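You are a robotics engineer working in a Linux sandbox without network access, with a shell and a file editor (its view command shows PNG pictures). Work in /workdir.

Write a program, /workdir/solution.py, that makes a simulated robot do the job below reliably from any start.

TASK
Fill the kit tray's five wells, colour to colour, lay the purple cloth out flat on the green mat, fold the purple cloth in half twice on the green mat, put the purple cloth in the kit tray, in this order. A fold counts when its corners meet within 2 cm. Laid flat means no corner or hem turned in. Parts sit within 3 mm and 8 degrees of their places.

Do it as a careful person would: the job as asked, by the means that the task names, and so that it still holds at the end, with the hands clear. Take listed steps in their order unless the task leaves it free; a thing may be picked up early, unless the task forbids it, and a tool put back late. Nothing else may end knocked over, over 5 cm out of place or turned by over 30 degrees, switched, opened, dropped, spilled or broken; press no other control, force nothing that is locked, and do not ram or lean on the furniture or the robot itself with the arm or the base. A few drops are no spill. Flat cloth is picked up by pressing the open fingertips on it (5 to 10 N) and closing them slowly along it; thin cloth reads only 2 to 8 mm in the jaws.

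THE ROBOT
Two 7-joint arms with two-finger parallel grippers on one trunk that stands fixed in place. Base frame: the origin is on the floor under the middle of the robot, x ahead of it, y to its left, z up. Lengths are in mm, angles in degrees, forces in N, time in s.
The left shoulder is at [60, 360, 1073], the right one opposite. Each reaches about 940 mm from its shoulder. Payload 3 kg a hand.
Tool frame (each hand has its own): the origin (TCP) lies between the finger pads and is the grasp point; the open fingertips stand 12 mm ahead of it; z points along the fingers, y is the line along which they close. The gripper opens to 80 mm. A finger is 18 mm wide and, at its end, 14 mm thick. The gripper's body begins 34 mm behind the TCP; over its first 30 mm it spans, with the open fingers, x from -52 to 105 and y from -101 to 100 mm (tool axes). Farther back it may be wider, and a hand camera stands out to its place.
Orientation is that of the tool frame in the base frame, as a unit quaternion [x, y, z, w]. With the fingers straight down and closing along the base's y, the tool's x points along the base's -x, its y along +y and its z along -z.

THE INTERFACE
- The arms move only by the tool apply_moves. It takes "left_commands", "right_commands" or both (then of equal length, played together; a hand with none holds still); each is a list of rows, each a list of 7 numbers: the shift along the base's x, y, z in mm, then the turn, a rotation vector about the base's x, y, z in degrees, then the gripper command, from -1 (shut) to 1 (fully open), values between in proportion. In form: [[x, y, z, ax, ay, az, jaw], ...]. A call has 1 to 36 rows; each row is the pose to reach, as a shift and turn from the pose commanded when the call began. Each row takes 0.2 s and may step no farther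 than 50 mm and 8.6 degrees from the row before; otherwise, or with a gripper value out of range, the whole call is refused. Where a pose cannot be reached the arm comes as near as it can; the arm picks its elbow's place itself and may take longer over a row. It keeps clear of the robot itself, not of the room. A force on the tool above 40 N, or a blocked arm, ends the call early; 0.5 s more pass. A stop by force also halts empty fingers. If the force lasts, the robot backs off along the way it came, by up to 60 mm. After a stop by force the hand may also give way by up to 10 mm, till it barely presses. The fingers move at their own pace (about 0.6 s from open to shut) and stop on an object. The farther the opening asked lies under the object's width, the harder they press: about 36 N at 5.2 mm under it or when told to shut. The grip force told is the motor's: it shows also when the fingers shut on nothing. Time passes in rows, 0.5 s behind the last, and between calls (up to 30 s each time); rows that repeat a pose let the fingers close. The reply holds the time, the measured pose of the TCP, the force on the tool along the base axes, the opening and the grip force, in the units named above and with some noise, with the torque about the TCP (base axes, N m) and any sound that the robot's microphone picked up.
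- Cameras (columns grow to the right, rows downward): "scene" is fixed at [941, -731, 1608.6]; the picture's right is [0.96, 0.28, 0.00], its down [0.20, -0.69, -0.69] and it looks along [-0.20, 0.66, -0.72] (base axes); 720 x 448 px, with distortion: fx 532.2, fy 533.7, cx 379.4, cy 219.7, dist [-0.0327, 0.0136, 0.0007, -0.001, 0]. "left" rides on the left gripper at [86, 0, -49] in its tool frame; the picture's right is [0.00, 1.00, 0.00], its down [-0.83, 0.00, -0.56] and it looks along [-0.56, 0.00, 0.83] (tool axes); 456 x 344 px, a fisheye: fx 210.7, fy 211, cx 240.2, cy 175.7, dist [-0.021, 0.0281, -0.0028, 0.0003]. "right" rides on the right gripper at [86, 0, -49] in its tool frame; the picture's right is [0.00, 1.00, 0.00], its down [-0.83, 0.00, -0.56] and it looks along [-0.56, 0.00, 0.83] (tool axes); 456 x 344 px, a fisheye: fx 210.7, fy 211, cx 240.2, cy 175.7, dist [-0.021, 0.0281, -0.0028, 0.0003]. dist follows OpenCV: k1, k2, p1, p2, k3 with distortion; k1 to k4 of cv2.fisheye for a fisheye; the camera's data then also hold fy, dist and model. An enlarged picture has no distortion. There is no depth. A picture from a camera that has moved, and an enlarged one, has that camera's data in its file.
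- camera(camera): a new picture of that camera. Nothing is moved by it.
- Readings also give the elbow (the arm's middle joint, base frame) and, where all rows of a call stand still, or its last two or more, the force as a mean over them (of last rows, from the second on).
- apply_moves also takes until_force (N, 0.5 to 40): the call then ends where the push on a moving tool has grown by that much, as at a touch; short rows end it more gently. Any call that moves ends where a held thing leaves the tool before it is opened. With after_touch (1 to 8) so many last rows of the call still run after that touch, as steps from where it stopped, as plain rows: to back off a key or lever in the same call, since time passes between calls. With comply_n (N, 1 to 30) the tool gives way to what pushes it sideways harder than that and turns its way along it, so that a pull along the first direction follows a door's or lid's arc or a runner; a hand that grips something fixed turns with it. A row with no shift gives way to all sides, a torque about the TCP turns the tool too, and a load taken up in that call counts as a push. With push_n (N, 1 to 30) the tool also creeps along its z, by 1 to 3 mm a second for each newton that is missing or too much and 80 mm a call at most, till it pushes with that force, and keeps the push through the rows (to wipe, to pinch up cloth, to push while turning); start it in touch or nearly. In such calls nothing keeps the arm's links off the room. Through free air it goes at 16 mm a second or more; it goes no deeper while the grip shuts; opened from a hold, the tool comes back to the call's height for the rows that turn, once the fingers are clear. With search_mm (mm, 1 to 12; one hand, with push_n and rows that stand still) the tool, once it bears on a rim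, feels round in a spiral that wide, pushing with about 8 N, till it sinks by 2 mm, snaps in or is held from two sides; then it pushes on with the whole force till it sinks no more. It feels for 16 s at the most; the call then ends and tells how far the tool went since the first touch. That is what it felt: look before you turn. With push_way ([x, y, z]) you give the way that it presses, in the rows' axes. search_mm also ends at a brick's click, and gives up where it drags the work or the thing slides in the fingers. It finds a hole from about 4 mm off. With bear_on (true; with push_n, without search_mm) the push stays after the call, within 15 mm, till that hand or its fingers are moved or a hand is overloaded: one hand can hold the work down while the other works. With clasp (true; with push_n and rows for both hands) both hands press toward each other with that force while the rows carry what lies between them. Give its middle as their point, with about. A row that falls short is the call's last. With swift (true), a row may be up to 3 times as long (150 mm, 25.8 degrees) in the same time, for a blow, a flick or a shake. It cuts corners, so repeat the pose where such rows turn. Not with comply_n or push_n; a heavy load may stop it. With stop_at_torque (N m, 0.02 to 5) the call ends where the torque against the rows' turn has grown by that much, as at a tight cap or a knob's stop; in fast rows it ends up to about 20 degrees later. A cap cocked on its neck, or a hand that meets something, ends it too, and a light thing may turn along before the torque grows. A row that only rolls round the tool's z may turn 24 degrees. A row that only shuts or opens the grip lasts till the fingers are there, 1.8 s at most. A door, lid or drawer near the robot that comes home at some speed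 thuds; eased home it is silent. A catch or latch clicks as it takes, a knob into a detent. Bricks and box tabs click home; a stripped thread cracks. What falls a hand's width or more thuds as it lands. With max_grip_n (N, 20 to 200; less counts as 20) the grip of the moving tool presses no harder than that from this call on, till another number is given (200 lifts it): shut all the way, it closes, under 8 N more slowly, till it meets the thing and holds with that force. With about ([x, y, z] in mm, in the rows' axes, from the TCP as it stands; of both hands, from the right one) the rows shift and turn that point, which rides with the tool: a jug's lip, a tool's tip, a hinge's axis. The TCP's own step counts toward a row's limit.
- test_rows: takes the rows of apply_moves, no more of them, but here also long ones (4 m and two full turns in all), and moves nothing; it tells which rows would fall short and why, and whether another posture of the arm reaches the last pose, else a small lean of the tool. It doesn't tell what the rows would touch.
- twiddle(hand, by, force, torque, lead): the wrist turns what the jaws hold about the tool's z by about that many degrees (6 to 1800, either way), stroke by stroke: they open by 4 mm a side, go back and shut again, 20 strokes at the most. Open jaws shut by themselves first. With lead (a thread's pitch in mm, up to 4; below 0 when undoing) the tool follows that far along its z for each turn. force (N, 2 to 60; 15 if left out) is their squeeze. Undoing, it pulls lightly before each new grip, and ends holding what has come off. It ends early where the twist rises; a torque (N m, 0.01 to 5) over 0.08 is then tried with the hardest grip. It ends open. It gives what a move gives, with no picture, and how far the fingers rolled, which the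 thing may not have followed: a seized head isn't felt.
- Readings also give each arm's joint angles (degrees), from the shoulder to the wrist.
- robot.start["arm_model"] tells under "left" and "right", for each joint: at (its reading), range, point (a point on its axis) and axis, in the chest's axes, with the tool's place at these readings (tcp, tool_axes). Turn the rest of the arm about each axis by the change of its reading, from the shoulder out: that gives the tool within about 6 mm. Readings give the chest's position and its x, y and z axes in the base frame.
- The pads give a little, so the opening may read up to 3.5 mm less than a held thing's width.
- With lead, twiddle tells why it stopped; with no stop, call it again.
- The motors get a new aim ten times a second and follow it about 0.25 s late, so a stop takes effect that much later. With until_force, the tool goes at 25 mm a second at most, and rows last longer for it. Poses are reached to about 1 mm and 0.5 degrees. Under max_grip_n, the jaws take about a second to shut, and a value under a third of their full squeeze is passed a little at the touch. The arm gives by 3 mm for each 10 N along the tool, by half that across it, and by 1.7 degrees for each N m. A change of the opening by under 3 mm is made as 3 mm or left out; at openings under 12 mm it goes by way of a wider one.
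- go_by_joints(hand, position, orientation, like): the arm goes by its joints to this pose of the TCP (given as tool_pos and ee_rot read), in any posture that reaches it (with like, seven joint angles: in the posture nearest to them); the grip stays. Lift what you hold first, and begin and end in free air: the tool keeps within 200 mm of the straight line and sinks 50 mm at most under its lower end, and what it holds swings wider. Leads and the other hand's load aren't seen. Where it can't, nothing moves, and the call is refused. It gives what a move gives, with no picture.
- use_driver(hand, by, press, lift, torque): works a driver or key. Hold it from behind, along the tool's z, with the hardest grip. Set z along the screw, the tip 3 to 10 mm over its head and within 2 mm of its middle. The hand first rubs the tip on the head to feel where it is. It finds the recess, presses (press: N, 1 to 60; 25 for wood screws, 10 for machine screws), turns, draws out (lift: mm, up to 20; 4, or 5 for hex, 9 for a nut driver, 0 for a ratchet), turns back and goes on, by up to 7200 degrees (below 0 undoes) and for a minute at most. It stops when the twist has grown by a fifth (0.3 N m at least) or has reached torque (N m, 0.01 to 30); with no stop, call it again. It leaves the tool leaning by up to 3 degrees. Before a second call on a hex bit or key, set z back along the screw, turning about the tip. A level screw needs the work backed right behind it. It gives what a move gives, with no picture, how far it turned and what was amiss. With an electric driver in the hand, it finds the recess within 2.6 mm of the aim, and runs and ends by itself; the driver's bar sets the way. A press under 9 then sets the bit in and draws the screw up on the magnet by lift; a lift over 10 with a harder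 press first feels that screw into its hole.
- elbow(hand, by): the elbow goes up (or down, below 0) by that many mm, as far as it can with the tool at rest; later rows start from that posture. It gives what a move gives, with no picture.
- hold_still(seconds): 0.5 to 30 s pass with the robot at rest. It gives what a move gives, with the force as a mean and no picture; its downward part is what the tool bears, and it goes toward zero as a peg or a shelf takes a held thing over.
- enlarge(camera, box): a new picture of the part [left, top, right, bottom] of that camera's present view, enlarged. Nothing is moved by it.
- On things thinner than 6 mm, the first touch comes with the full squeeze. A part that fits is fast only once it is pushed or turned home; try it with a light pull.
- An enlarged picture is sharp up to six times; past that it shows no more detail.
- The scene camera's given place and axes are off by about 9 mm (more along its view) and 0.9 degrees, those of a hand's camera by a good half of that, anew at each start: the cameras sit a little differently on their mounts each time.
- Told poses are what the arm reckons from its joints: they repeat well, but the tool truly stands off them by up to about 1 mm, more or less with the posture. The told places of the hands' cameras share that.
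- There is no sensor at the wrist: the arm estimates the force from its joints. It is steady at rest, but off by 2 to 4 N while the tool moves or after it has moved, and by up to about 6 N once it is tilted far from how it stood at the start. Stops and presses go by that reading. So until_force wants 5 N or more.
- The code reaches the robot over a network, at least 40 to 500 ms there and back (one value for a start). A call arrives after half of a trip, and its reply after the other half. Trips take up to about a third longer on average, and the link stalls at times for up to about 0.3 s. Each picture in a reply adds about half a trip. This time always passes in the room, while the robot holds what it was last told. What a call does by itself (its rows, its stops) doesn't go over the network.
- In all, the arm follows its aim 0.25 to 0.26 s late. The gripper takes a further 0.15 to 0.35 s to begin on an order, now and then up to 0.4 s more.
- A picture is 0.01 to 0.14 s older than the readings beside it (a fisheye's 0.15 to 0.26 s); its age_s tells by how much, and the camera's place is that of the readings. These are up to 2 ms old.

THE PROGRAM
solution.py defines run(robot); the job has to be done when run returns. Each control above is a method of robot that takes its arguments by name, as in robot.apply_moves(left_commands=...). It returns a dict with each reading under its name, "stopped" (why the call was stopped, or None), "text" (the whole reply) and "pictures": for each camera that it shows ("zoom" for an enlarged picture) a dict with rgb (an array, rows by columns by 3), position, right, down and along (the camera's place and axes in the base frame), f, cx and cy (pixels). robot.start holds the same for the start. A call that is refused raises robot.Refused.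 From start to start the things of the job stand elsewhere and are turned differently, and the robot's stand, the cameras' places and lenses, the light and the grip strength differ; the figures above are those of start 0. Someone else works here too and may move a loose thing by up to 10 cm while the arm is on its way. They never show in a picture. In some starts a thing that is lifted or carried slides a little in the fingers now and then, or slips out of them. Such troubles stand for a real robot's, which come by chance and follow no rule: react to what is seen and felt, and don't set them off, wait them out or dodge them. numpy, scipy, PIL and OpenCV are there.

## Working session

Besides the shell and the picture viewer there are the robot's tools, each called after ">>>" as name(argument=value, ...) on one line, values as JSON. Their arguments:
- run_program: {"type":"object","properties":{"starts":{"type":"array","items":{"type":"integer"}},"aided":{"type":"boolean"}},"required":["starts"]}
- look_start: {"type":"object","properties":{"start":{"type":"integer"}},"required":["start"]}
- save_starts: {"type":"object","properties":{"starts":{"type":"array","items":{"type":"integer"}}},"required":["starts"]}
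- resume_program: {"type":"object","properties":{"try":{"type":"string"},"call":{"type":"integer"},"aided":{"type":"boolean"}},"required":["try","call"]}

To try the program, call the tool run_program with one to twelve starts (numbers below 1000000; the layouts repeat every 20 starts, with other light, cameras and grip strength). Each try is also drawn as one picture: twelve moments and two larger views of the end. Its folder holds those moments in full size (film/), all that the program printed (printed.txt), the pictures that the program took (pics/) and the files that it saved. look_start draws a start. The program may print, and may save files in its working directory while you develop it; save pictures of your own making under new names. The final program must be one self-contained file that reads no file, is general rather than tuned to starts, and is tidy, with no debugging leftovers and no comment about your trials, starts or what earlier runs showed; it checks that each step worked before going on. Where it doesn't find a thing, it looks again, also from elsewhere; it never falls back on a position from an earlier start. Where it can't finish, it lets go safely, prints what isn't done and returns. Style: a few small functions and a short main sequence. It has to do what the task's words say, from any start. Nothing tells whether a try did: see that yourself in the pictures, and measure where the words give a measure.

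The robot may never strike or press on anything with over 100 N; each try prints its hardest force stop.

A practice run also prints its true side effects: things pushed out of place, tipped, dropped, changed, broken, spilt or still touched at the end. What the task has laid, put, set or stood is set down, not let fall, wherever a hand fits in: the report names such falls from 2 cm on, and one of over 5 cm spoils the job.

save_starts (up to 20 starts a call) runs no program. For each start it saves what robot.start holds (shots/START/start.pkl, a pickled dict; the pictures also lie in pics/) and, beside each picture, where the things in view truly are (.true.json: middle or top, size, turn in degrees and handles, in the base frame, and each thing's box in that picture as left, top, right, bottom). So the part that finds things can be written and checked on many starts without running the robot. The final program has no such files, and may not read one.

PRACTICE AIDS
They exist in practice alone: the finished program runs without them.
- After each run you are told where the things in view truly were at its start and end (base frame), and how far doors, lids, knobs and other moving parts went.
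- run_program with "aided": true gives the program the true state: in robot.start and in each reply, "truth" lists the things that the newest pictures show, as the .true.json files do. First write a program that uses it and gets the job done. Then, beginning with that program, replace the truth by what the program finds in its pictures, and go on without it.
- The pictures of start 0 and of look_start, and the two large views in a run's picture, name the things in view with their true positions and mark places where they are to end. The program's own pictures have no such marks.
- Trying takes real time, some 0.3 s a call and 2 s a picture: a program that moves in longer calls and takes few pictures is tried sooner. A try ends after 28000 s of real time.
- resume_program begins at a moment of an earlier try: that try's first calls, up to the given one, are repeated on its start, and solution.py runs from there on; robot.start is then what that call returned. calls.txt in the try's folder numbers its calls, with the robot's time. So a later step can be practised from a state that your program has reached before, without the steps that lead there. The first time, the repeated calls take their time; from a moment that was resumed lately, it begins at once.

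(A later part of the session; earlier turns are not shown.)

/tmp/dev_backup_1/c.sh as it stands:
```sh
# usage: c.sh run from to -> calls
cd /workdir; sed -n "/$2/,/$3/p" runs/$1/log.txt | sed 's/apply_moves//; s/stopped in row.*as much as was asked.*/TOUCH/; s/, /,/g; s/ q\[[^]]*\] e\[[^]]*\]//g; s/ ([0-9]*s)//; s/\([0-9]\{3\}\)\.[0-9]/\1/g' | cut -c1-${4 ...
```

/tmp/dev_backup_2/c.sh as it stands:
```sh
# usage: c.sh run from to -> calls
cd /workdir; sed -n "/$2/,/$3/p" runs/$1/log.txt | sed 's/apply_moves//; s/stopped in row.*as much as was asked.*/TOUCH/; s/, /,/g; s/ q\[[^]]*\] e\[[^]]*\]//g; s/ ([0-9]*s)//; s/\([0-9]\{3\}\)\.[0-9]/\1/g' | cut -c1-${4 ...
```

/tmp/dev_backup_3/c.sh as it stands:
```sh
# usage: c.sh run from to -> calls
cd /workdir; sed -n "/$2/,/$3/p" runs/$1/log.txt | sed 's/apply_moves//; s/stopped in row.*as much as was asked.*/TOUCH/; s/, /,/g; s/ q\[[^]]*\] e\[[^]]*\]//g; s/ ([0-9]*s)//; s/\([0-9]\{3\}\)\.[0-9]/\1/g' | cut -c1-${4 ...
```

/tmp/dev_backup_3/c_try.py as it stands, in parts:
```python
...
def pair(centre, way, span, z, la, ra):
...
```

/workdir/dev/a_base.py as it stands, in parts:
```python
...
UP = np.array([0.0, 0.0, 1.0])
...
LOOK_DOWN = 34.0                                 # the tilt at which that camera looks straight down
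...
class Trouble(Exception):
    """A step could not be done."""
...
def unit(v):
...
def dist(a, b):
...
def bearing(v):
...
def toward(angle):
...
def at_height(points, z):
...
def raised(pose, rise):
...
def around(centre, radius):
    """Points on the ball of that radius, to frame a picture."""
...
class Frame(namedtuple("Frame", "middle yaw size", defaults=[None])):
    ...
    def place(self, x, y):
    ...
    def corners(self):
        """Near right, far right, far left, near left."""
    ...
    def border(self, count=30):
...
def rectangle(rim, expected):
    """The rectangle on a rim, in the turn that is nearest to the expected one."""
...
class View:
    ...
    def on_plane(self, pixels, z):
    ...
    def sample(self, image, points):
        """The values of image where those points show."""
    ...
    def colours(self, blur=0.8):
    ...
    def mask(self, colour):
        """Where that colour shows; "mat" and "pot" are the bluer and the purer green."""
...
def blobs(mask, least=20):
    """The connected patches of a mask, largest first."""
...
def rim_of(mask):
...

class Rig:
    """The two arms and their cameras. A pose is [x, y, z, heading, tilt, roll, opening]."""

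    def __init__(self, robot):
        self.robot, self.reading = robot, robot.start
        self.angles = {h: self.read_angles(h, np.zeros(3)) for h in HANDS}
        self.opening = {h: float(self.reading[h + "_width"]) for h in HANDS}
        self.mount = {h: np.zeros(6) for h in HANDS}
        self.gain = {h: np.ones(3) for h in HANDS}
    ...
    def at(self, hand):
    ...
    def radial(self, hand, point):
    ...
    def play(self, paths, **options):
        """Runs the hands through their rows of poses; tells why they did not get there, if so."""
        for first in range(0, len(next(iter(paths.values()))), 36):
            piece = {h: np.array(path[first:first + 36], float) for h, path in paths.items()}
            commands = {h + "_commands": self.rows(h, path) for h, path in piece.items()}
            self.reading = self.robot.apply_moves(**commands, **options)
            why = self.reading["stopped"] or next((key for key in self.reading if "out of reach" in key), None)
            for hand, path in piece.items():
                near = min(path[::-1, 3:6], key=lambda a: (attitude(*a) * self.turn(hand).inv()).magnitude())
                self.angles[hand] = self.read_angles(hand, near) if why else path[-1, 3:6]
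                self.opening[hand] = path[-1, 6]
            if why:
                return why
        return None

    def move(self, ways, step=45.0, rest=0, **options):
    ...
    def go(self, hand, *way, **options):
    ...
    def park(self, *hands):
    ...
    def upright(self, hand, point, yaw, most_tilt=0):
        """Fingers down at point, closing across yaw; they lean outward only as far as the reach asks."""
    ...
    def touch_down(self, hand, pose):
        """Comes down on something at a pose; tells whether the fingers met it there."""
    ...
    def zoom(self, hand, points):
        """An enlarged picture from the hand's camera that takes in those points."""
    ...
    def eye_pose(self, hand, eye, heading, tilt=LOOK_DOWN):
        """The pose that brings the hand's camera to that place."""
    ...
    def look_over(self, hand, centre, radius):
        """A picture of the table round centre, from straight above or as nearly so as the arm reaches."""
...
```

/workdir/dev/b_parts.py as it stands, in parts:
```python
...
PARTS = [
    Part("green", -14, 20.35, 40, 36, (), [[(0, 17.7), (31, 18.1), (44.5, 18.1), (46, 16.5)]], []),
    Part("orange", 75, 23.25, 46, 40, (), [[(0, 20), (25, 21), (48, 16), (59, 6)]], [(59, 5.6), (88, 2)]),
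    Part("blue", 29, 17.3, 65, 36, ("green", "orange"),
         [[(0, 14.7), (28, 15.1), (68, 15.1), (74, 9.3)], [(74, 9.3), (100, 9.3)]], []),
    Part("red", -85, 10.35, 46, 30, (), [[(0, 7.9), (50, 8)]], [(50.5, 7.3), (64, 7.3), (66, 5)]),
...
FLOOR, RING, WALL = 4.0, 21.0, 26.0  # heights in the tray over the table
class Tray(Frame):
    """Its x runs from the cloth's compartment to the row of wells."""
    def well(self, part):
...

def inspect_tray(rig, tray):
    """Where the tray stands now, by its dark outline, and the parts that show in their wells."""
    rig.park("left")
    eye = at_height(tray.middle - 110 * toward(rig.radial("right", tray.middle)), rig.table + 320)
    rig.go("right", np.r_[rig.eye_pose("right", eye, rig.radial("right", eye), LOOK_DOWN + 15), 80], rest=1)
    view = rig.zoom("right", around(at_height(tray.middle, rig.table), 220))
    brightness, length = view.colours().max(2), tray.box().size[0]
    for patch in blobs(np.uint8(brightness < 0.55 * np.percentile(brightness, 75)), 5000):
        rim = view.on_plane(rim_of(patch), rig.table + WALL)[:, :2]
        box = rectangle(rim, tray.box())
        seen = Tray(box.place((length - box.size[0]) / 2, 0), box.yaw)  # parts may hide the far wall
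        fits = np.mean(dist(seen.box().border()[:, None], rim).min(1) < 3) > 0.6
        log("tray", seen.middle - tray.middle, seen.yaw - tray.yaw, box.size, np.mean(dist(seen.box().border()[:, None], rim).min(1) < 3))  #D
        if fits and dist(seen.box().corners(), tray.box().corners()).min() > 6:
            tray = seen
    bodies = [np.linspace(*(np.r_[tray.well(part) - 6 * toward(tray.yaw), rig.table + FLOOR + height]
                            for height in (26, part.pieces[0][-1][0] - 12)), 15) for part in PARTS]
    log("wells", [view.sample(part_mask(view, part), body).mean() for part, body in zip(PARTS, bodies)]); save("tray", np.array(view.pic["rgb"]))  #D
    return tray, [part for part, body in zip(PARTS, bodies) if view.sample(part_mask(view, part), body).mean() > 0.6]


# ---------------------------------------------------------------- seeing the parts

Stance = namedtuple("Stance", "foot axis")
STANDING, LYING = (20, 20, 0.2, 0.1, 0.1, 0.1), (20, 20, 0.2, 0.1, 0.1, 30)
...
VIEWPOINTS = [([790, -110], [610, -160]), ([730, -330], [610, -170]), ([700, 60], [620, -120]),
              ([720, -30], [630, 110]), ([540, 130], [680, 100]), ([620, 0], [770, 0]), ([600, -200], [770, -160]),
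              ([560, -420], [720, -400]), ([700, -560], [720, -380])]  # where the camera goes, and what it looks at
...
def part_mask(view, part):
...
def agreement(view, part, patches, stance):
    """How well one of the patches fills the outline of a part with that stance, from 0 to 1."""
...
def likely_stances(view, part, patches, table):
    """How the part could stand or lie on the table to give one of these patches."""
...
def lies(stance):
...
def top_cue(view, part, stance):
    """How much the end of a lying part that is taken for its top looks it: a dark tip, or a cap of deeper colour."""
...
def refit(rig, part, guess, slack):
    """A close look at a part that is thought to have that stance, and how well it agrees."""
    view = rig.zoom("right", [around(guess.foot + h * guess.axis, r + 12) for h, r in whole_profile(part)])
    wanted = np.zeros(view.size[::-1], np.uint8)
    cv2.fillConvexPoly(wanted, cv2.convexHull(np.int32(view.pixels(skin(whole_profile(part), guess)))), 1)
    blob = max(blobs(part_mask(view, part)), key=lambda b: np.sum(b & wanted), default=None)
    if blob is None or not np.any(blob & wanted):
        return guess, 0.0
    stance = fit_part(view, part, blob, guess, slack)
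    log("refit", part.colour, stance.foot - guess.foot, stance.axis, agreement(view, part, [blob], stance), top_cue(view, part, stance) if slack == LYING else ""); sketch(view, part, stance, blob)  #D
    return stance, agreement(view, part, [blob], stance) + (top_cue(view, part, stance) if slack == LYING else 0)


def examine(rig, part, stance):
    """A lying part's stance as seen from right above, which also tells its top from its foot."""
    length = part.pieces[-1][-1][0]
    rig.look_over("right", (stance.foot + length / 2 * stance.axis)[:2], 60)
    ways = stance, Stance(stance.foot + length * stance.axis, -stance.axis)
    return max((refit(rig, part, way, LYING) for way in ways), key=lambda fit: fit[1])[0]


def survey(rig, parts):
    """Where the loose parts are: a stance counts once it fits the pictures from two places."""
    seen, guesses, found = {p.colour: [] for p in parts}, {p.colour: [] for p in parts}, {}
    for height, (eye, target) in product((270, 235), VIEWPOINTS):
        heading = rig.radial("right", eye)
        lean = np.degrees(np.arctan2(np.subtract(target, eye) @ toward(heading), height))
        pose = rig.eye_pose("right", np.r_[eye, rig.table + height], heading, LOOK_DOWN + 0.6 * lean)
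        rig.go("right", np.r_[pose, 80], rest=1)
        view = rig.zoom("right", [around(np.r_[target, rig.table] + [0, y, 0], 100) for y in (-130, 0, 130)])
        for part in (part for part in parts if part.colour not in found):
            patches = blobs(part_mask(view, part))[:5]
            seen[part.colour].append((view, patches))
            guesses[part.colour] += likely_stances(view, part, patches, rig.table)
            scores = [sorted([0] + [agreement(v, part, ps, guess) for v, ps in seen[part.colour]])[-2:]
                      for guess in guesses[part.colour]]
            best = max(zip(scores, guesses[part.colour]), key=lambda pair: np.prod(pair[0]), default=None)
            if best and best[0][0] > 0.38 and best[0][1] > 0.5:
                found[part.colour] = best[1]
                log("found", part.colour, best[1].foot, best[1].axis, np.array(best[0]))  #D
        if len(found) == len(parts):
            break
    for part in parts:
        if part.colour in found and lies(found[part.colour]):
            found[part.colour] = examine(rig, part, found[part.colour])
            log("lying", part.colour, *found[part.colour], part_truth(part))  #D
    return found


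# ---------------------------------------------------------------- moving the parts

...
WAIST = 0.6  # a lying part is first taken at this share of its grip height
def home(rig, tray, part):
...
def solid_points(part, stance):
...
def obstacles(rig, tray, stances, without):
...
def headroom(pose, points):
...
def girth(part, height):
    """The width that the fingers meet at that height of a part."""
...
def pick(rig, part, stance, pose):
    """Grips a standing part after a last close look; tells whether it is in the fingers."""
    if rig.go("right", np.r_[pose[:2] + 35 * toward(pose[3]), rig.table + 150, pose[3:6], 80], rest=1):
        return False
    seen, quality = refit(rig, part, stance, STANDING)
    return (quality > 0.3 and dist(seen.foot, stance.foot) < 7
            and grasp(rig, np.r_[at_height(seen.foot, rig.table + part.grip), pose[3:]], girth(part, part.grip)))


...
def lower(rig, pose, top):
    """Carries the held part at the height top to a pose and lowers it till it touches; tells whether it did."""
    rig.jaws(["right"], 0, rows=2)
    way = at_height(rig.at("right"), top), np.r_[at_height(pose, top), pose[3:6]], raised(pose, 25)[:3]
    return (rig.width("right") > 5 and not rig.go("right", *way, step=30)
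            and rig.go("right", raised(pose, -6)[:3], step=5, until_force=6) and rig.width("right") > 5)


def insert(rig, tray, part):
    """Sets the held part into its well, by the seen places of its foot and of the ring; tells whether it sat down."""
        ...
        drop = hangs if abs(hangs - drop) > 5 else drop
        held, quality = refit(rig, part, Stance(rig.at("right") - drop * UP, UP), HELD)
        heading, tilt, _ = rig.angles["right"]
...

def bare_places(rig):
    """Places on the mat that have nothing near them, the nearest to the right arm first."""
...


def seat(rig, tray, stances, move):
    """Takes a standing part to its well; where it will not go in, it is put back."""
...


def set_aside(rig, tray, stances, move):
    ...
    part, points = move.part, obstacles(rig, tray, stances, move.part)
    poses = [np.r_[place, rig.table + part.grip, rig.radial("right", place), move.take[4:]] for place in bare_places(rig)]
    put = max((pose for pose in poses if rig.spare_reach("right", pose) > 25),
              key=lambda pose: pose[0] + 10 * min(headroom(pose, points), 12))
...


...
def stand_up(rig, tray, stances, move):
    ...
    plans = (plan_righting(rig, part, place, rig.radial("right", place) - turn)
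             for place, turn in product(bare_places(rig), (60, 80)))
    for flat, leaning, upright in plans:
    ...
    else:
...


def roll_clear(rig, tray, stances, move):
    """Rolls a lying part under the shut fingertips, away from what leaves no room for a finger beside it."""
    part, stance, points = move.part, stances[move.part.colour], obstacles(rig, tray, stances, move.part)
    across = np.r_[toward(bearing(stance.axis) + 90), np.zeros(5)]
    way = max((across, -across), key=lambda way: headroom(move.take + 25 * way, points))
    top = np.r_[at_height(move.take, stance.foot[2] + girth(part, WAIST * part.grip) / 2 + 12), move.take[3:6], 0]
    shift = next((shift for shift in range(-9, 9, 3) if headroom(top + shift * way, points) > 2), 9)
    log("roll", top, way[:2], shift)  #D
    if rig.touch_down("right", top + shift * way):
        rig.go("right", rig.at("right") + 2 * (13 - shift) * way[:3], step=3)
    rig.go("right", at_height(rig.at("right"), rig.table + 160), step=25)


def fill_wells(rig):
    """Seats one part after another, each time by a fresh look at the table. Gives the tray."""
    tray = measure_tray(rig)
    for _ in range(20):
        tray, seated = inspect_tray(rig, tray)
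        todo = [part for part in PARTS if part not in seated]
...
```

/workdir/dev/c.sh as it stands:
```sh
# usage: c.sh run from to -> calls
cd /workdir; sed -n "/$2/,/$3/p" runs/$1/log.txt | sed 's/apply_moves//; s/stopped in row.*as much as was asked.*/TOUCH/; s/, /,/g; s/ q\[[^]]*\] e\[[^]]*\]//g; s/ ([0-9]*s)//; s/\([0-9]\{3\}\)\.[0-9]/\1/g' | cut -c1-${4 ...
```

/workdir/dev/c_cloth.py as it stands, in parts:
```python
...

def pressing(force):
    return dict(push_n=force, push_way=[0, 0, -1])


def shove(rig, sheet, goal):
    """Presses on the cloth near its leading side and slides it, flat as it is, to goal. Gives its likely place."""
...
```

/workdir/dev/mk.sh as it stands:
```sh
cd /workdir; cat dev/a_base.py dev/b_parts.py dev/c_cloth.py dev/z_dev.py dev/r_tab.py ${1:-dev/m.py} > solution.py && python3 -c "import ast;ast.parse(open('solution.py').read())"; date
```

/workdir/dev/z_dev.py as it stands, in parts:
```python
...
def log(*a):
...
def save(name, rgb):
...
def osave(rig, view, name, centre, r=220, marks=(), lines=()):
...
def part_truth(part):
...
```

View /workdir/dev/s.png

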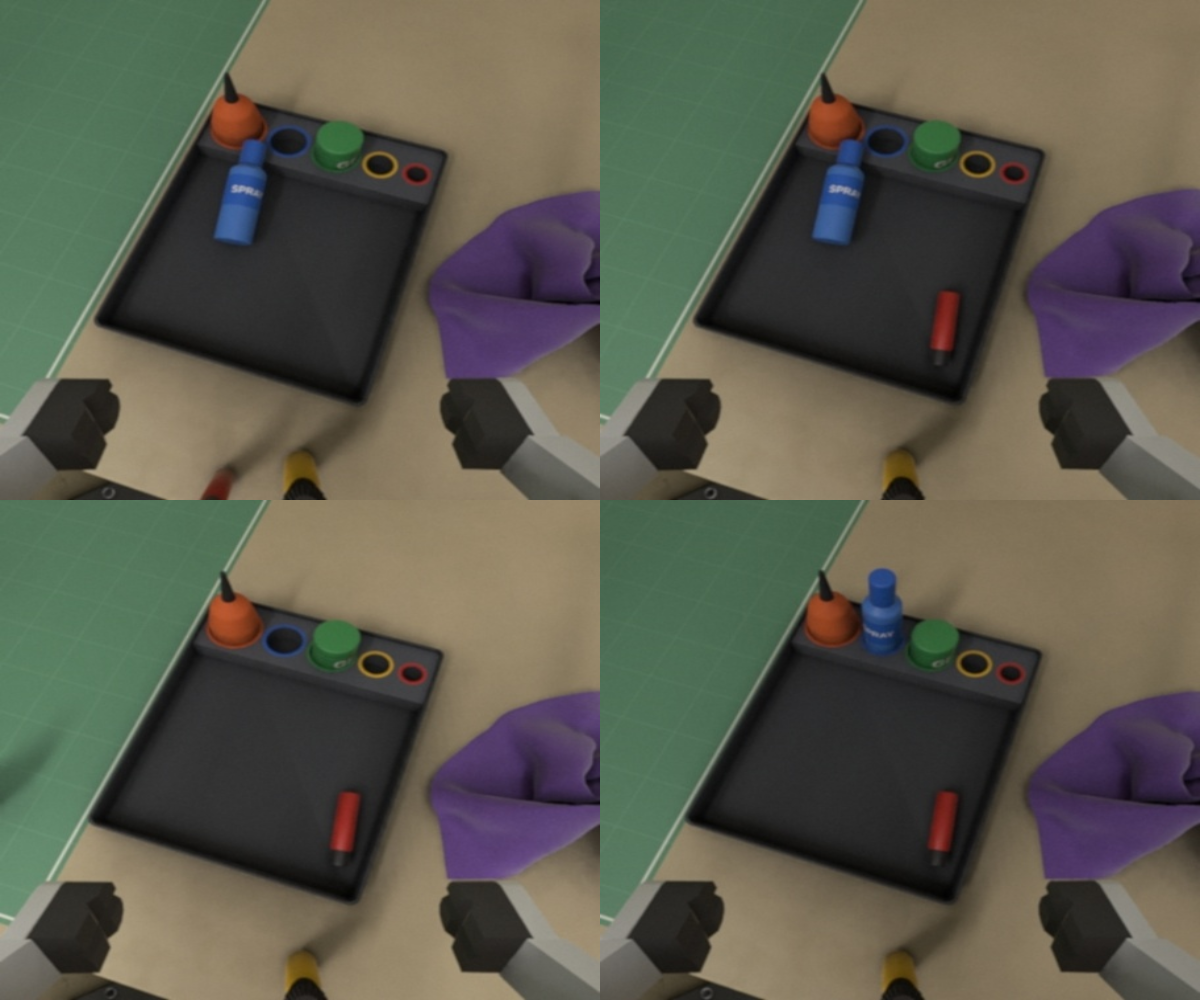

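```bash
cd /workdir && sh dev/p.sh 058_start7; sh dev/c.sh 058_start7 '^roll' wells 200 | head -40; sh dev/p.sh 058_start11
```

```text
[0 0 0.2 0.3 0]|plan green 13|DROPPED green
[1 1 1 0.3 0]|plan red 9.49|DROPPED red
[1 1 1 0.3 0]|lying red [767 -24 749] [ 0.6 -0.7 -0. ] [779 -38 752] 90 |plan red -4.99|roll [ 786 -44 769 23 4. -110 0. ] [-0.7 -0.6] 9
[1 1 1 0.3 0]|lying red [767 -26 749] [ 0.6 -0.7 -0. ] [778 -39 752] 90 |plan red -3.69|roll [ 786 -46 769 23 4. -110 0. ] [-0.7 -0.6] 6
[1 1 1 0.4 0]|lying red [766 -25 749] [ 0.6 -0.7 -0. ] [777 -38 752] 90 |plan red -3.54|roll [ 785 -45 769 23 4. -110 0. ] [-0.7 -0.6] 6
[1 1 1 0.3 0]|lying red [763 -26 749] [ 0.6 -0.7 -0. ] [775 -40 752] 90 |plan red -1.2|roll [ 783 -46 769 23 4. -110 0. ] [-0.7 -0.6] 6
[1 1 1 0.3 0]|lying red [762 -28 749] [ 0.6 -0.7 -0. ] [774 -42 752] 90 |plan red -0.2|roll [ 781 -48 769 23 2. -110 0. ] [-0.7 -0.6] 3
[1 1 1 0.2 0]|lying red [759 -32 749] [ 0.6 -0.7 -0. ] [770 -45 752] 90 |plan red -0.0|roll [ 778 -52 769 23 2. -110 0. ] [-0.7 -0.6] 0
[1 1 1 0.3 0]|lying red [755 -35 749] [ 0.6 -0.7 -0. ] [766 -49 752] 90 |plan red -1.2|roll [ 774 -55 769 23 0. -110 0. ] [-0.7 -0.6] -6
[1 1 1 0.5 0]|lying red [745 -43 749] [ 0.6 -0.7 -0. ] [757 -57 752] 90 |plan red 0.0|roll [ 764 -63 769 22 0. -110 0. ] [-0.7 -0.6] -9
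[1 1 1 0.4 0]|lying red [738 -50 749] [ 0.6 -0.7 -0. ] [749 -63 752] 90 |plan red 1.8|righting
[1 1 1 0.1 0]|lying red [624 83 748] [-0.9 0.3 -0. ] [595 94 748] 90 |plan red 41|righting
[1 1 1 0.4 0]|lying red [603 136 748] [ 0.5 -0.8 0. ] [632 96 773] 0 |plan red 67|righting
[1 1 1 0.4 0]|lying red [607 138 748] [ 0.5 -0.8 0. ] [632 96 773] 0 |plan red 69|righting
[1 1 1 0.3 0]|lying red [609 138 748] [ 0.4 -0.8 0. ] [632 96 773] 0 |plan red 70|righting
[1 1 1 0.4 0]|lying red [603 136 748] [ 0.5 -0.8 0. ] [632 96 773] 0 |plan red 67|righting
[1 1 1 0.3 0]|plan red 23|depth 16|

roll [ 7867  -44.85  7698   23.44    4.   -1101    0.  ] [-0.72 -0.69] 9
#140 t=228   r:[781,-50.6,815] F[-3.0,1.4,-0.9] w0.0 g20.3  
#141 t=231  {'until_force': 5} r:[780,-50.8,770] F[-1.8,1.5,-0.8] w0.0 g20.2 TOUCH
#142 t=233   r:[774,-56.7,770] F[-0.9,1.8,0.2] w0.0 g20.2  
#143 t=235   r:[774,-58.0,900] F[1.2,-0.2,-2.4] w0.0 g20.9  
#144 t=240   r:[654,-152,964] F[-1.5,1.6,-0.3] w78.0 g0.1  
tray [-2.47 -0.41] -0.09 [2301 2074] 0.81
wells [np.float32(1.0),np.float32(1.0),np.float32(1.0),np.float32(0.3924054),np.float32(0.0)]
roll [ 7866  -46.1   769    23.37    4.   -1102    0.  ] [-0.72 -0.69] 6
#154 t=253   r:[781,-50.3,814] F[-1.5,0.2,0.3] w0.0 g20.6  
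#155 t=256  {'until_force': 5} r:[782,-51.2,771] F[-1.8,2.8,0.1] w0.0 g20.7 TOUCH
#156 t=258   r:[772,-59.8,771] F[2.0,2.2,0.7] w0.0 g20.9  
#157 t=261   r:[771,-60.9,900] F[-1.5,1.9,-3.4] w0.0 g20.8  
#158 t=265   r:[654,-152,964] F[0.3,1.7,-0.1] w78.0 g0.0  
tray [-2.31  0.16] 0.11 [2554 2078] 0.81
wells [np.float32(1.0),np.float32(1.0),np.float32(1.0),np.float32(0.40831622),np.float32(0.0)]
roll [ 7854  -45.35  7692   23.45    4.   -1104    0.  ] [-0.72 -0.69] 6
#168 t=278   r:[780,-49.4,814] F[-1.0,-0.2,-0.7] w0.0 g21.0  
#169 t=281  {'until_force': 5} r:[781,-50.0,771] F[-0.3,0.1,-0.5] w0.0 g20.6 TOUCH
#170 t=283   r:[771,-59.5,771] F[-0.5,1.9,-1.4] w0.0 g20.7  
#171 t=286   r:[770,-59.7,901] F[-0.9,0.3,-0.8] w0.0 g20.6  
#172 t=290   r:[654,-152,964] F[-2.2,2.0,-0.8] w78.0 g0.0  
tray [-2.89 -1.09] 0.02 [2557 2068] 0.85
wells [np.float32(1.0),np.float32(1.0),np.float32(1.0),np.float32(0.3686832),np.float32(0.0)]
roll [ 7831  -46.73  7693   23.42    4.   -1102    0.  ] [-0.72 -0.69] 6
#182 t=304   r:[779,-50.8,813] F[-2.2,-0.7,-0.4] w0.0 g20.6  
#183 t=307  {'until_force': 5} r:[779,-51.1,771] F[-0.7,1.8,0.6] w0.0 g20.5 TOUCH
#184 t=309   r:[768,-61.3,770] F[-0.4,2.2,-2.5] w0.0 g20.7  
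#185 t=311   r:[769,-61.5,901] F[-0.6,0.3,-1.9] w0.0 g20.2  
#186 t=316   r:[653,-153,963] F[-0.8,2.2,-0.4] w78.0 g0.1  
tray [-3.33 -0.88] 0.09 [2555 2068] 0.85
wells [np.float32(1.0),np.float32(1.0),np.float32(1.0),np.float32(0.36648858),np.float32(0.0)]
roll [ 781   -48.79  7692   23.33    2.   -1101    0.  ] [-0.72 -0.69] 3
#196 t=329   r:[779,-50.8,814] F[-3.0,0.0,0.0] w0.0 g20.3  
#197 t=332  {'until_force': 5} r:[779,-51.2,771] F[0.7,1.8,0.9] w0.0 g20.1 TOUCH
#198 t=334   r:[765,-64.7,771] F[-1.1,1.5,-1.0] w0.0 g20.4  
#199 t=336   r:[764,-64.8,901] F[0.4,0.8,-0.9] w0.0 g21.1  
#200 t=341   r:[654,-153,964] F[-1.7,-0.1,-1.2] w78.0 g0.0  
tray [-3.1  -1.35] 0.09 [2556 2061] 0.85
tray [-1317  -41.58] -92.19 [256. 208.] 0.15
[0 0 0.2 0.2 0]|plan green 12|DROPPED green
[0 1 0.2 0.4 0]|plan red 3.8|DROPPED red
[0 1 0.2 0.3 0]|lying red [ 570 -204 750] [-0.9 0.4 -0. ] [543 -190 748] 90 |plan red -4.62|aside blue [ 785 75 807 30 36 -180 46 ]
[0 1 0.2 0.3 0.1]|lying red [ 571 -204 750] [-0.9 0.4 -0. ] [543 -190 748] 90 |plan red -0.4|aside yellow [ 725 75 812 33 32 -180 40 ]
[0 1 0.2 0.3 0]|lying red [ 571 -203 750] [-0.9 0.4 -0. ] [543 -189 748] 90 |plan red 24|
```

```bash
cd /workdir && grep -e '^found red' -e '^refit red' -e '^lying' -e 'saved.*red' runs/058_start7/log.txt | tail -42 | cut -c1-170; grep -n righting runs/058_start7/log.txt | cut -c1-150
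```

```text
refit red [-0.08 -1.25  0.46] [-0.69  0.72 -0.  ] 0.92 0.05
saved d042_red
refit red [ 0.08 -1.03  0.46] [ 0.69 -0.73 -0.  ] 0.92 0.14
saved d043_red
lying red [738.45 -50.39 749.41] [ 0.69 -0.73 -0.  ] {'centre': [749.0, -63.0, 752.0], 'yaw': 44.0, 'tilt': 90, 'foot_top_z': [743.0, 761.0]}
found red [623.71  82.81 748.84] [-0.93  0.37 -0.  ] [0.78 0.9 ]
refit red [1.22 0.66 0.11] [-0.94  0.35 -0.  ] 0.93 0.47
saved d046_red
refit red [0.87 0.07 0.12] [ 0.94 -0.35 -0.  ] 0.92 0.22
saved d047_red
lying red [624.93  83.48 748.95] [-0.94  0.35 -0.  ] {'centre': [595.0, 94.0, 748.0], 'yaw': 69.0, 'tilt': 90, 'foot_top_z': [739.0, 757.0]}
found red [629.52  96.53 748.84] [-0.16  0.99  0.  ] [0.54 0.69]
refit red [ 2.6  -2.03  0.01] [-0.57  0.82 -0.  ] 0.04 0.02
saved d051_red
refit red [-17.61  -9.51   0.  ] [ 0.56 -0.83  0.  ] 0.04 0.54
saved d052_red
lying red [603.89 136.38 748.84] [ 0.56 -0.83  0.  ] {'centre': [632.0, 96.0, 773.0], 'yaw': -105.0, 'tilt': 0, 'foot_top_z': [740.0, 806.0]}
found red [629.64  94.06 748.84] [-0.15  0.99  0.  ] [0.51 0.66]
refit red [2.36 0.85 0.01] [-0.5   0.87 -0.  ] 0.04 0.01
saved d055_red
refit red [-15.3   -5.49   0.  ] [ 0.5  -0.87  0.  ] 0.04 0.5
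saved d056_red
lying red [607.06 138.03 748.84] [ 0.5  -0.87  0.  ] {'centre': [632.0, 96.0, 773.0], 'yaw': -105.0, 'tilt': 0, 'foot_top_z': [740.0, 806.0]}
found red [630.31  96.42 748.83] [-0.18  0.98  0.  ] [0.44 0.7 ]
refit red [ 1.89 -2.37  0.01] [-0.52  0.85 -0.  ] 0.05 0.01
saved d059_red
refit red [-11.86  -7.03   0.  ] [ 0.46 -0.89  0.  ] 0.04 0.48
saved d060_red
lying red [609.42 138.57 748.84] [ 0.46 -0.89  0.  ] {'centre': [632.0, 96.0, 773.0], 'yaw': -105.0, 'tilt': 0, 'foot_top_z': [740.0, 806.0]}
found red [630.05  95.95 748.84] [-0.16  0.99  0.  ] [0.44 0.69]
refit red [ 2.41 -1.91  0.02] [-0.49  0.87 -0.  ] 0.04 0.01
saved d063_red
refit red [-18.25  -9.14  -0.  ] [ 0.56 -0.83  0.  ] 0.04 0.53
saved d064_red
lying red [603.61 136.14 748.84] [ 0.56 -0.83  0.  ] {'centre': [632.0, 96.0, 773.0], 'yaw': -105.0, 'tilt': 0, 'foot_top_z': [740.0, 806.0]}
found red [632.7  101.03 740.84] [-0. -0.  1.] [0.42 0.64]
refit red [-0.72 -4.89 -0.04] [0. 0. 1.] 0.53 
saved d067_red
refit red [1.32 0.43 0.26] [-0.02 -0.01  1.  ] 0.92 
saved d068_red
refit red [1.23 0.33 0.01] [-0.02 -0.01  1.  ] 0.92 
saved d069_red
336:righting [ 757.45  -70.4   755.84   22.55    0.   -110.96   27.93] [ 605.     90.    756.84   39.54    0.   -120.  ] [ 622.24   83.57  756.84  -20
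366:righting [ 599.07   93.13  755.84   40.04    0.   -119.49   27.93] [605.   105.   756.84  40.47   0.    60.  ] [ 622.34   98.85  756.84  -19.53  -
404:righting [619.35 113.51 755.84  40.24   0.    96.18  27.93] [605.    90.   756.84  39.54   0.    60.  ] [ 622.24   83.57  756.84  -20.46  -24.   -
429:righting [620.9  114.15 755.84  40.2    0.   100.12  27.93] [605.    90.   756.84  39.54   0.    60.  ] [ 622.24   83.57  756.84  -20.46  -24.   -
454:righting [622.   114.   755.84  40.14   0.   103.01  27.93] [605.    90.   756.84  39.54   0.    60.  ] [ 622.24   83.57  756.84  -20.46  -24.   -
479:righting [619.21 113.36 755.84  40.24   0.    95.84  27.93] [605.    90.   756.84  39.54   0.    60.  ] [ 622.24   83.57  756.84  -20.46  -24.   -
```

```bash
cd /workdir && python3 dev/dsheet.py 058_start7 4 300 49,50,51,52,65,66,67,68; sed -n 366,404p runs/058_start7/log.txt | grep -v test_rows | sed 's/apply_moves//; s/ q\[[^]]*\] e\[[^]]*\]//g' | cut -c1-160
```

```text
8
righting [ 599.07   93.13  755.84   40.04    0.   -119.49   27.93] [605.   105.   756.84  40.47   0.    60.  ] [ 622.34   98.85  756.84  -19.53  -24.   -180.   
#279 t=477.8 (5s)   r:[599.6, 93.3, 901.2] F[-0.4, 1.4, -2.2] w26.8 g0.1  
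#280 t=479.6 (3s)   r:[598.5, 93.6, 780.3] F[-2.7, 0.3, -0.2] w26.8 g0.2  
#281 t=481.4 (2s)  {'until_force': 9} r:[599.8, 93.1, 755.9] F[0.1, 0.3, 0.5] w26.8 g0.2  
#282 t=483.4 (4s)  {'max_grip_n': 25} r:[599.9, 93.1, 756.0] F[-0.3, 1.0, -0.1] w14.8 g26.0  
#283 t=484.4 (2s)   r:[599.9, 93.0, 755.9] F[-0.3, 0.9, -0.2] w14.8 g26.1  
#284 t=491.8 (13s)   r:[604.2, 104.6, 781.8] F[0.7, -0.6, -0.9] w14.8 g25.9  
#285 t=494.3 (4s)  {'until_force': 6} r:[605.2, 105.5, 755.5] F[-1.4, -0.1, -0.2] w14.8 g25.8 stopped in row 9 (right hand): the force on the tool changed by as
#286 t=496.1 (2s)   r:[605.1, 105.6, 755.5] F[-1.6, 0.2, -0.6] w32.0 g0.0  
#287 t=498.1 (2s)   r:[604.7, 105.4, 865.0] F[-2.1, 1.1, -1.8] w32.0 g0.1  
#288 t=505.9 (9s)   r:[619.1, 99.7, 865.1] F[0.0, 1.5, -1.9] w32.0 g0.1  
#289 t=508.9 (6s)   r:[622.4, 99.0, 781.5] F[-1.4, -0.3, -1.1] w32.0 g0.1  
#290 t=510.8 (2s)  {'until_force': 9} r:[622.6, 99.2, 757.4] F[1.7, 0.7, -0.9] w32.0 g0.0  
#291 t=512.8 (2s)  {'max_grip_n': 25} r:[622.1, 98.5, 757.5] F[0.6, -0.7, -0.4] w15.2 g26.4  
#292 t=513.8 (1s)   r:[622.1, 98.5, 757.5] F[0.8, -0.7, -0.2] w15.2 g25.9  
#293 t=518.0 (7s)   r:[622.9, 99.3, 811.0] F[-1.7, 1.1, 0.8] w15.2 g25.5  
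#294 t=520.4 (4s)  {'until_force': 6} r:[622.3, 98.8, 783.7] F[-2.7, 2.6, 5.2] w15.2 g26.0  
saved d049_up
TRUTH [[742, -428, 742], [810, -381, 741], [921, -359, 741], [690, -273, 741]] 803.0 0.31 gaps [82, 246, 163, 113, 191, 161]
#297 t=522.5 (2s)   r:[622.1, 98.6, 781.2] F[-1.3, 2.0, 0.3] w24.0 g0.1  
#298 t=524.7 (2s)   r:[594.0, 108.6, 910.7] F[0.6, 2.3, -1.1] w24.0 g0.1  
#299 t=527.5 (3s)   r:[653.9, -152.9, 964.5] F[-3.0, 2.3, -1.4] w78.0 g0.1  
tray [-3.28 -0.49] 0.04 [255.75 207.12] 0.82
wells [np.float32(1.0), np.float32(1.0), np.float32(1.0), np.float32(0.42057732), np.float32(0.0)]
saved d050_tray
#301 t=531.2 (4s)   r:[721.6, -133.9, 943.5] F[1.0, 1.3, -1.2] w78.0 g0.0  
#303 t=533.9 (4s)   r:[666.3, -333.8, 935.7] F[-0.9, 3.4, -1.7] w78.0 g0.1  
found red [629.52  96.53 748.84] [-0.16  0.99  0.  ] [0.54 0.69]
found yellow [ 601.92 -195.37  740.86] [-0. -0.  1.] [0.77 0.82]
#305 t=538.2 (5s)   r:[576.8, 79.7, 936.9] F[-0.9, -0.6, 1.9] w78.0 g0.1  
refit red [ 2.6  -2.03  0.01] [-0.57  0.82 -0.  ] 0.04 0.02
saved d051_red
refit red [-17.61  -9.51   0.  ] [ 0.56 -0.83  0.  ] 0.04 0.54
saved d052_red
lying red [603.89 136.38 748.84] [ 0.56 -0.83  0.  ] {'centre': [632.0, 96.0, 773.0], 'yaw': -105.0, 'tilt': 0, 'foot_top_z': [740.0, 806.0]}
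plan red [619.35 113.51 755.84  40.24   0.    96.18  27.93] 67.43 None
#309 t=540.0 (1s)   r:[620.1, 79.3, 975.5] F[-1.5, 0.4, -0.8] w78.0 g0.0  
saved d053_bare
righting [619.35 113.51 755.84  40.24   0.    96.18  27.93] [605.    90.   756.84  39.54   0.    60.  ] [ 622.24   83.57  756.84  -20.46  -24.   -180.     31.93
```

View /workdir/dev/s.png

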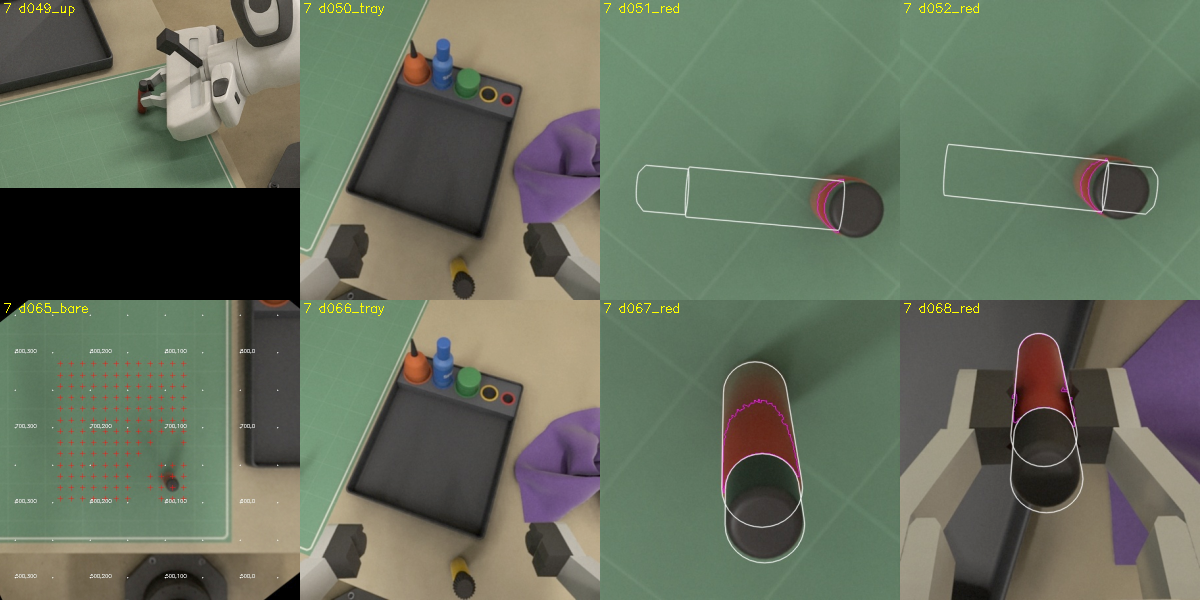

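```bash
cd /workdir && cp -r dev /tmp/dev_backup_4 && python3 - <<'E'
import re
p='dev/b_parts.py'; s=open(p).read()
def rep(a,b,cnt=1):
    global s
    assert s.count(a)==cnt,(s.count(a),a)
    s=s.replace(a,b)

# inspect_tray: area check
a=s.index('def inspect_tray'); b=s.index('# ---------------------------------------------------------------- seeing the parts')
s=s[:a]+'''def shows_in_well(view, part, foot):
    """Whether the part's colour fills the space over its well."""
    height, radius = part.pieces[0][-1][0], part.pieces[0][0][1]
    across = unit(np.cross(UP, foot - view.origin))
    body = [foot + h * UP + r * across for h in np.linspace(24, height - 4, 9) for r in np.linspace(-0.6, 0.6, 7) * radius]
    log("well", part.colour, view.sample(part_mask(view, part), body).mean())  #D
    return view.sample(part_mask(view, part), body).mean() > 0.65


def inspect_tray(rig, tray):
    """Where the tray stands now, by its dark outline, and the parts that show in their wells."""
    rig.park("left")
    eye = at_height(tray.middle - 110 * toward(rig.radial("right", tray.middle)), rig.table + 320)
    rig.go("right", np.r_[rig.eye_pose("right", eye, rig.radial("right", eye), LOOK_DOWN + 15), 80], rest=1)
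    view = rig.zoom("right", around(at_height(tray.middle, rig.table), 220))
    brightness, length = view.colours().max(2), tray.box().size[0]
    for patch in blobs(np.uint8(brightness < 0.55 * np.percentile(brightness, 75)), 5000):
        rim = view.on_plane(rim_of(patch), rig.table + WALL)[:, :2]
        box = rectangle(rim, tray.box())
        seen = Tray(box.place((length - box.size[0]) / 2, 0), box.yaw)  # parts may hide the far wall
        fits = np.mean(dist(seen.box().border()[:, None], rim).min(1) < 3) > 0.6
        log("tray", seen.middle - tray.middle, seen.yaw - tray.yaw, box.size, np.mean(dist(seen.box().border()[:, None], rim).min(1) < 3))  #D
        if fits and dist(seen.box().corners(), tray.box().corners()).max() > 4.5:
            tray = seen
    save("tray", np.array(view.pic["rgb"]))  #D
    return tray, [part for part in PARTS if shows_in_well(view, part, home(rig, tray, part).foot)]


'''+s[b:]

rep('''    """A lying part's stance as seen from right above, which also tells its top from its foot."""
    length = part.pieces[-1][-1][0]
    rig.look_over("right", (stance.foot + length / 2 * stance.axis)[:2], 60)
    ways = stance, Stance(stance.foot + length * stance.axis, -stance.axis)
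    return max((refit(rig, part, way, LYING) for way in ways), key=lambda fit: fit[1])[0]
''','''    """A lying part's stance as seen from right above, which also tells its top from its foot. None if it is not so."""
    length = part.pieces[-1][-1][0]
    rig.look_over("right", (stance.foot + length / 2 * stance.axis)[:2], 60)
    fits = [refit(rig, part, way, LYING) for way in (stance, Stance(stance.foot + length * stance.axis, -stance.axis))]
    stance, quality, _ = max(fits, key=lambda fit: fit[1] + top_cue(fit[2], part, fit[0]))
    return stance if quality > 0.55 else None
''')
rep('''        return guess, 0.0
''','''        return guess, 0.0, view
''')
rep('''    return stance, agreement(view, part, [blob], stance) + (top_cue(view, part, stance) if slack == LYING else 0)
''','''    return stance, agreement(view, part, [blob], stance), view
''')
rep('''    """A close look at a part that is thought to have that stance, and how well it agrees."""''',
    '''    """A close look at a part that is thought to have that stance: the stance seen, how well it fits, the view."""''')
rep('seen, quality = refit(','seen, quality, _ = refit(')
rep('held, quality = refit(','held, quality, _ = refit(')

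a=s.index('def survey'); b=s.index('# ---------------------------------------------------------------- moving the parts')
s=s[:a]+'''def confirmed(part, guesses, sightings):
    """The guess at a stance that fits the pictures from two places, if one does."""
    scores = [sorted([0] + [agreement(view, part, patches, guess) for view, patches in sightings])[-2:]
              for guess in guesses]
    (second, first), guess = max(zip(scores, guesses), key=lambda pair: np.prod(pair[0]), default=((0, 0), None))
    if second > 0.38 and first > 0.5: log("found", part.colour, guess.foot, guess.axis, second, first)  #D
    return guess if second > 0.38 and first > 0.5 else None


def survey(rig, parts):
    """The stances of the loose parts, looked for from one place after another."""
    sightings, guesses, found = {p.colour: [] for p in parts}, {p.colour: [] for p in parts}, {}
    for height, (eye, target) in product((270, 235), VIEWPOINTS):
        heading = rig.radial("right", eye)
        lean = np.degrees(np.arctan2(np.subtract(target, eye) @ toward(heading), height))
        pose = rig.eye_pose("right", np.r_[eye, rig.table + height], heading, LOOK_DOWN + 0.6 * lean)
        rig.go("right", np.r_[pose, 80], rest=1)
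        view = rig.zoom("right", [around(np.r_[target, rig.table] + [0, y, 0], 100) for y in (-130, 0, 130)])
        for part in (part for part in parts if part.colour not in found):
            patches = blobs(part_mask(view, part))[:5]
            sightings[part.colour].append((view, patches))
            guesses[part.colour] += likely_stances(view, part, patches, rig.table)
            stance = confirmed(part, guesses[part.colour], sightings[part.colour])
            if stance and lies(stance):
                guesses[part.colour] = [guess for guess in guesses[part.colour] if not lies(guess)]
                stance = examine(rig, part, stance)
                log("lying", part.colour, *(stance or [None]), part_truth(part))  #D
            if stance:
                found[part.colour] = stance
        if len(found) == len(parts):
            break
    return found


'''+s[b:]

rep('raised(pose, -6)[:3], step=5, until_force=6) and rig.width','raised(pose, -14)[:3], step=5, until_force=6) and rig.width')

a=s.index('def bare_places'); b=s.index('def seat(')
s=s[:a]+'''def bare_places(rig, own):
    """Places on the mat that have nothing near them but those points, the nearest to the right arm first."""
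    view = rig.look_over("right", np.array([670.0, 120.0]), 200)
    mat = cv2.morphologyEx(view.mask("mat"), cv2.MORPH_CLOSE, np.ones((9, 9)))
    places = np.mgrid[560:790:15, 0:250:15].reshape(2, -1).T
    spots = places[:, None] + np.vstack([radius * toward(np.arange(0, 360, 15)) for radius in (6, 18, 30, 42)])
    owned = np.array([dist(near[:, None], own[:, :2]).min(1) < 20 for near in spots])
    places = places[np.all(owned | (view.sample(mat, at_height(spots, rig.table)) > 0.5), axis=1)]
    osave(rig, view, "bare", [670, 120], 200, marks=places)  #D
    if not len(places):
        raise Trouble("there is no room on the mat to set a part down")
    return places[np.argsort(dist(places, rig.shoulder["right"][:2]))]


'''+s[b:]
rep('''    poses = [np.r_[place, rig.table + part.grip, rig.radial("right", place), move.take[4:]] for place in bare_places(rig)]
''','''    places = bare_places(rig, solid_points(part, stances[part.colour]))
    poses = [np.r_[place, rig.table + part.grip, rig.radial("right", place), move.take[4:]] for place in places]
''')
rep('''             for place, turn in product(bare_places(rig), (60, 80)))''',
    '''             for place, turn in product(bare_places(rig, solid_points(part, stances[part.colour])), (60, 80, 100)))''')

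a=s.index('def roll_clear'); b=s.index('def fill_wells')
s=s[:a]+'''def roll_clear(rig, tray, stances, move):
    """Rolls a lying part under the shut fingertips, away from what leaves no room for the hand at it."""
    part, stance, points = move.part, stances[move.part.colour], obstacles(rig, tray, stances, move.part)
    across = np.r_[toward(bearing(stance.axis) + 90), 0]
    way = max((across, -across), key=lambda way: headroom(move.take + np.r_[25 * way, np.zeros(4)], points))
    top = at_height(move.take, stance.foot[2] + girth(part, WAIST * part.grip) / 2 + 12)
    poses = [np.r_[rig.upright("right", top + shift * way, bearing(stance.axis) + turn, 20), 0]
             for shift in range(-6, 10, 3) for turn in (0, 180, 45, 135, 225, 315, 90, 270)]
    pose = max((pose for pose in poses if -215 < pose[5] < 105), key=lambda pose: min(headroom(pose, points), 2))
    log("roll", top, way[:2], pose)  #D
    if rig.touch_down("right", pose):
        rig.go("right", rig.at("right") + 2 * (13 - (pose[:3] - top) @ way) * way, step=3, **pressing(5))
    rig.go("right", at_height(rig.at("right"), rig.table + 160), step=25)


'''+s[b:]
rep('for _ in range(20):\n        tray, seated','for _ in range(30):\n        tray, seated')
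open(p,'w').write(s)

p='dev/c_cloth.py'; s=open(p).read()
rep('''def pressing(force):
    return dict(push_n=force, push_way=[0, 0, -1])


''','')
open(p,'w').write(s)
p='dev/a_base.py'; s=open(p).read()
rep('''class Rig:''','''def pressing(force):
    return dict(push_n=force, push_way=[0, 0, -1])


class Rig:''')
open(p,'w').write(s)
E
cat > dev/p.sh <<'E'
# usage: p.sh run -> condensed parts log, one line a round
cd /workdir; python3 - $1 <<'P'
import sys,re
L=open(f'runs/{sys.argv[1]}/log.txt').read().split('\n'); rounds=[]; cur=None
for l in L:
    if l.startswith('BENCH'): break
    if l.startswith('well green'): cur=[]; rounds.append(cur); w=[]; cur.append(w)
    if cur is None: continue
    if l.startswith('well '): w.append(l.split()[2])
    elif l.startswith('plan'): m=re.match(r'plan (\w+) (\[[^]]*\]|None) (\S+)',l); cur.append(f'plan {m[1]} {m[3]}')
    elif l.startswith(('roll','lying','aside','depth','ring None')): cur.append(re.sub(r"'yaw'.*'tilt':|'foot_top.*|\{'centre':",'',re.sub(r'(\d\d)\.\d*',r'\1',re.sub(' +',' ',l)))[:110])
    elif l.startswith(('DROPPED','righting')): cur.append(' '.join(l.split()[:2 if l[0]=='D' else 1]))
    elif 'left the tool' in l: cur.append(l.split()[0]+' SLIP')
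for r in rounds:
    line=' '.join(r[0])+' | '+' | '.join(r[1:])
    plain=len(r)==3 and r[2].startswith('depth')
    if not plain or any(0.5<float(v)<0.8 for v in r[0]): print(line)
P
E
sh dev/mk.sh dev/m_parts.py; python3 dev/names.py
```

```text
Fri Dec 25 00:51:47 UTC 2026
undefined set() unused {'resume', 'run', 'pickle', '__init__', 'pack_cloth', '__getattr__'}
```

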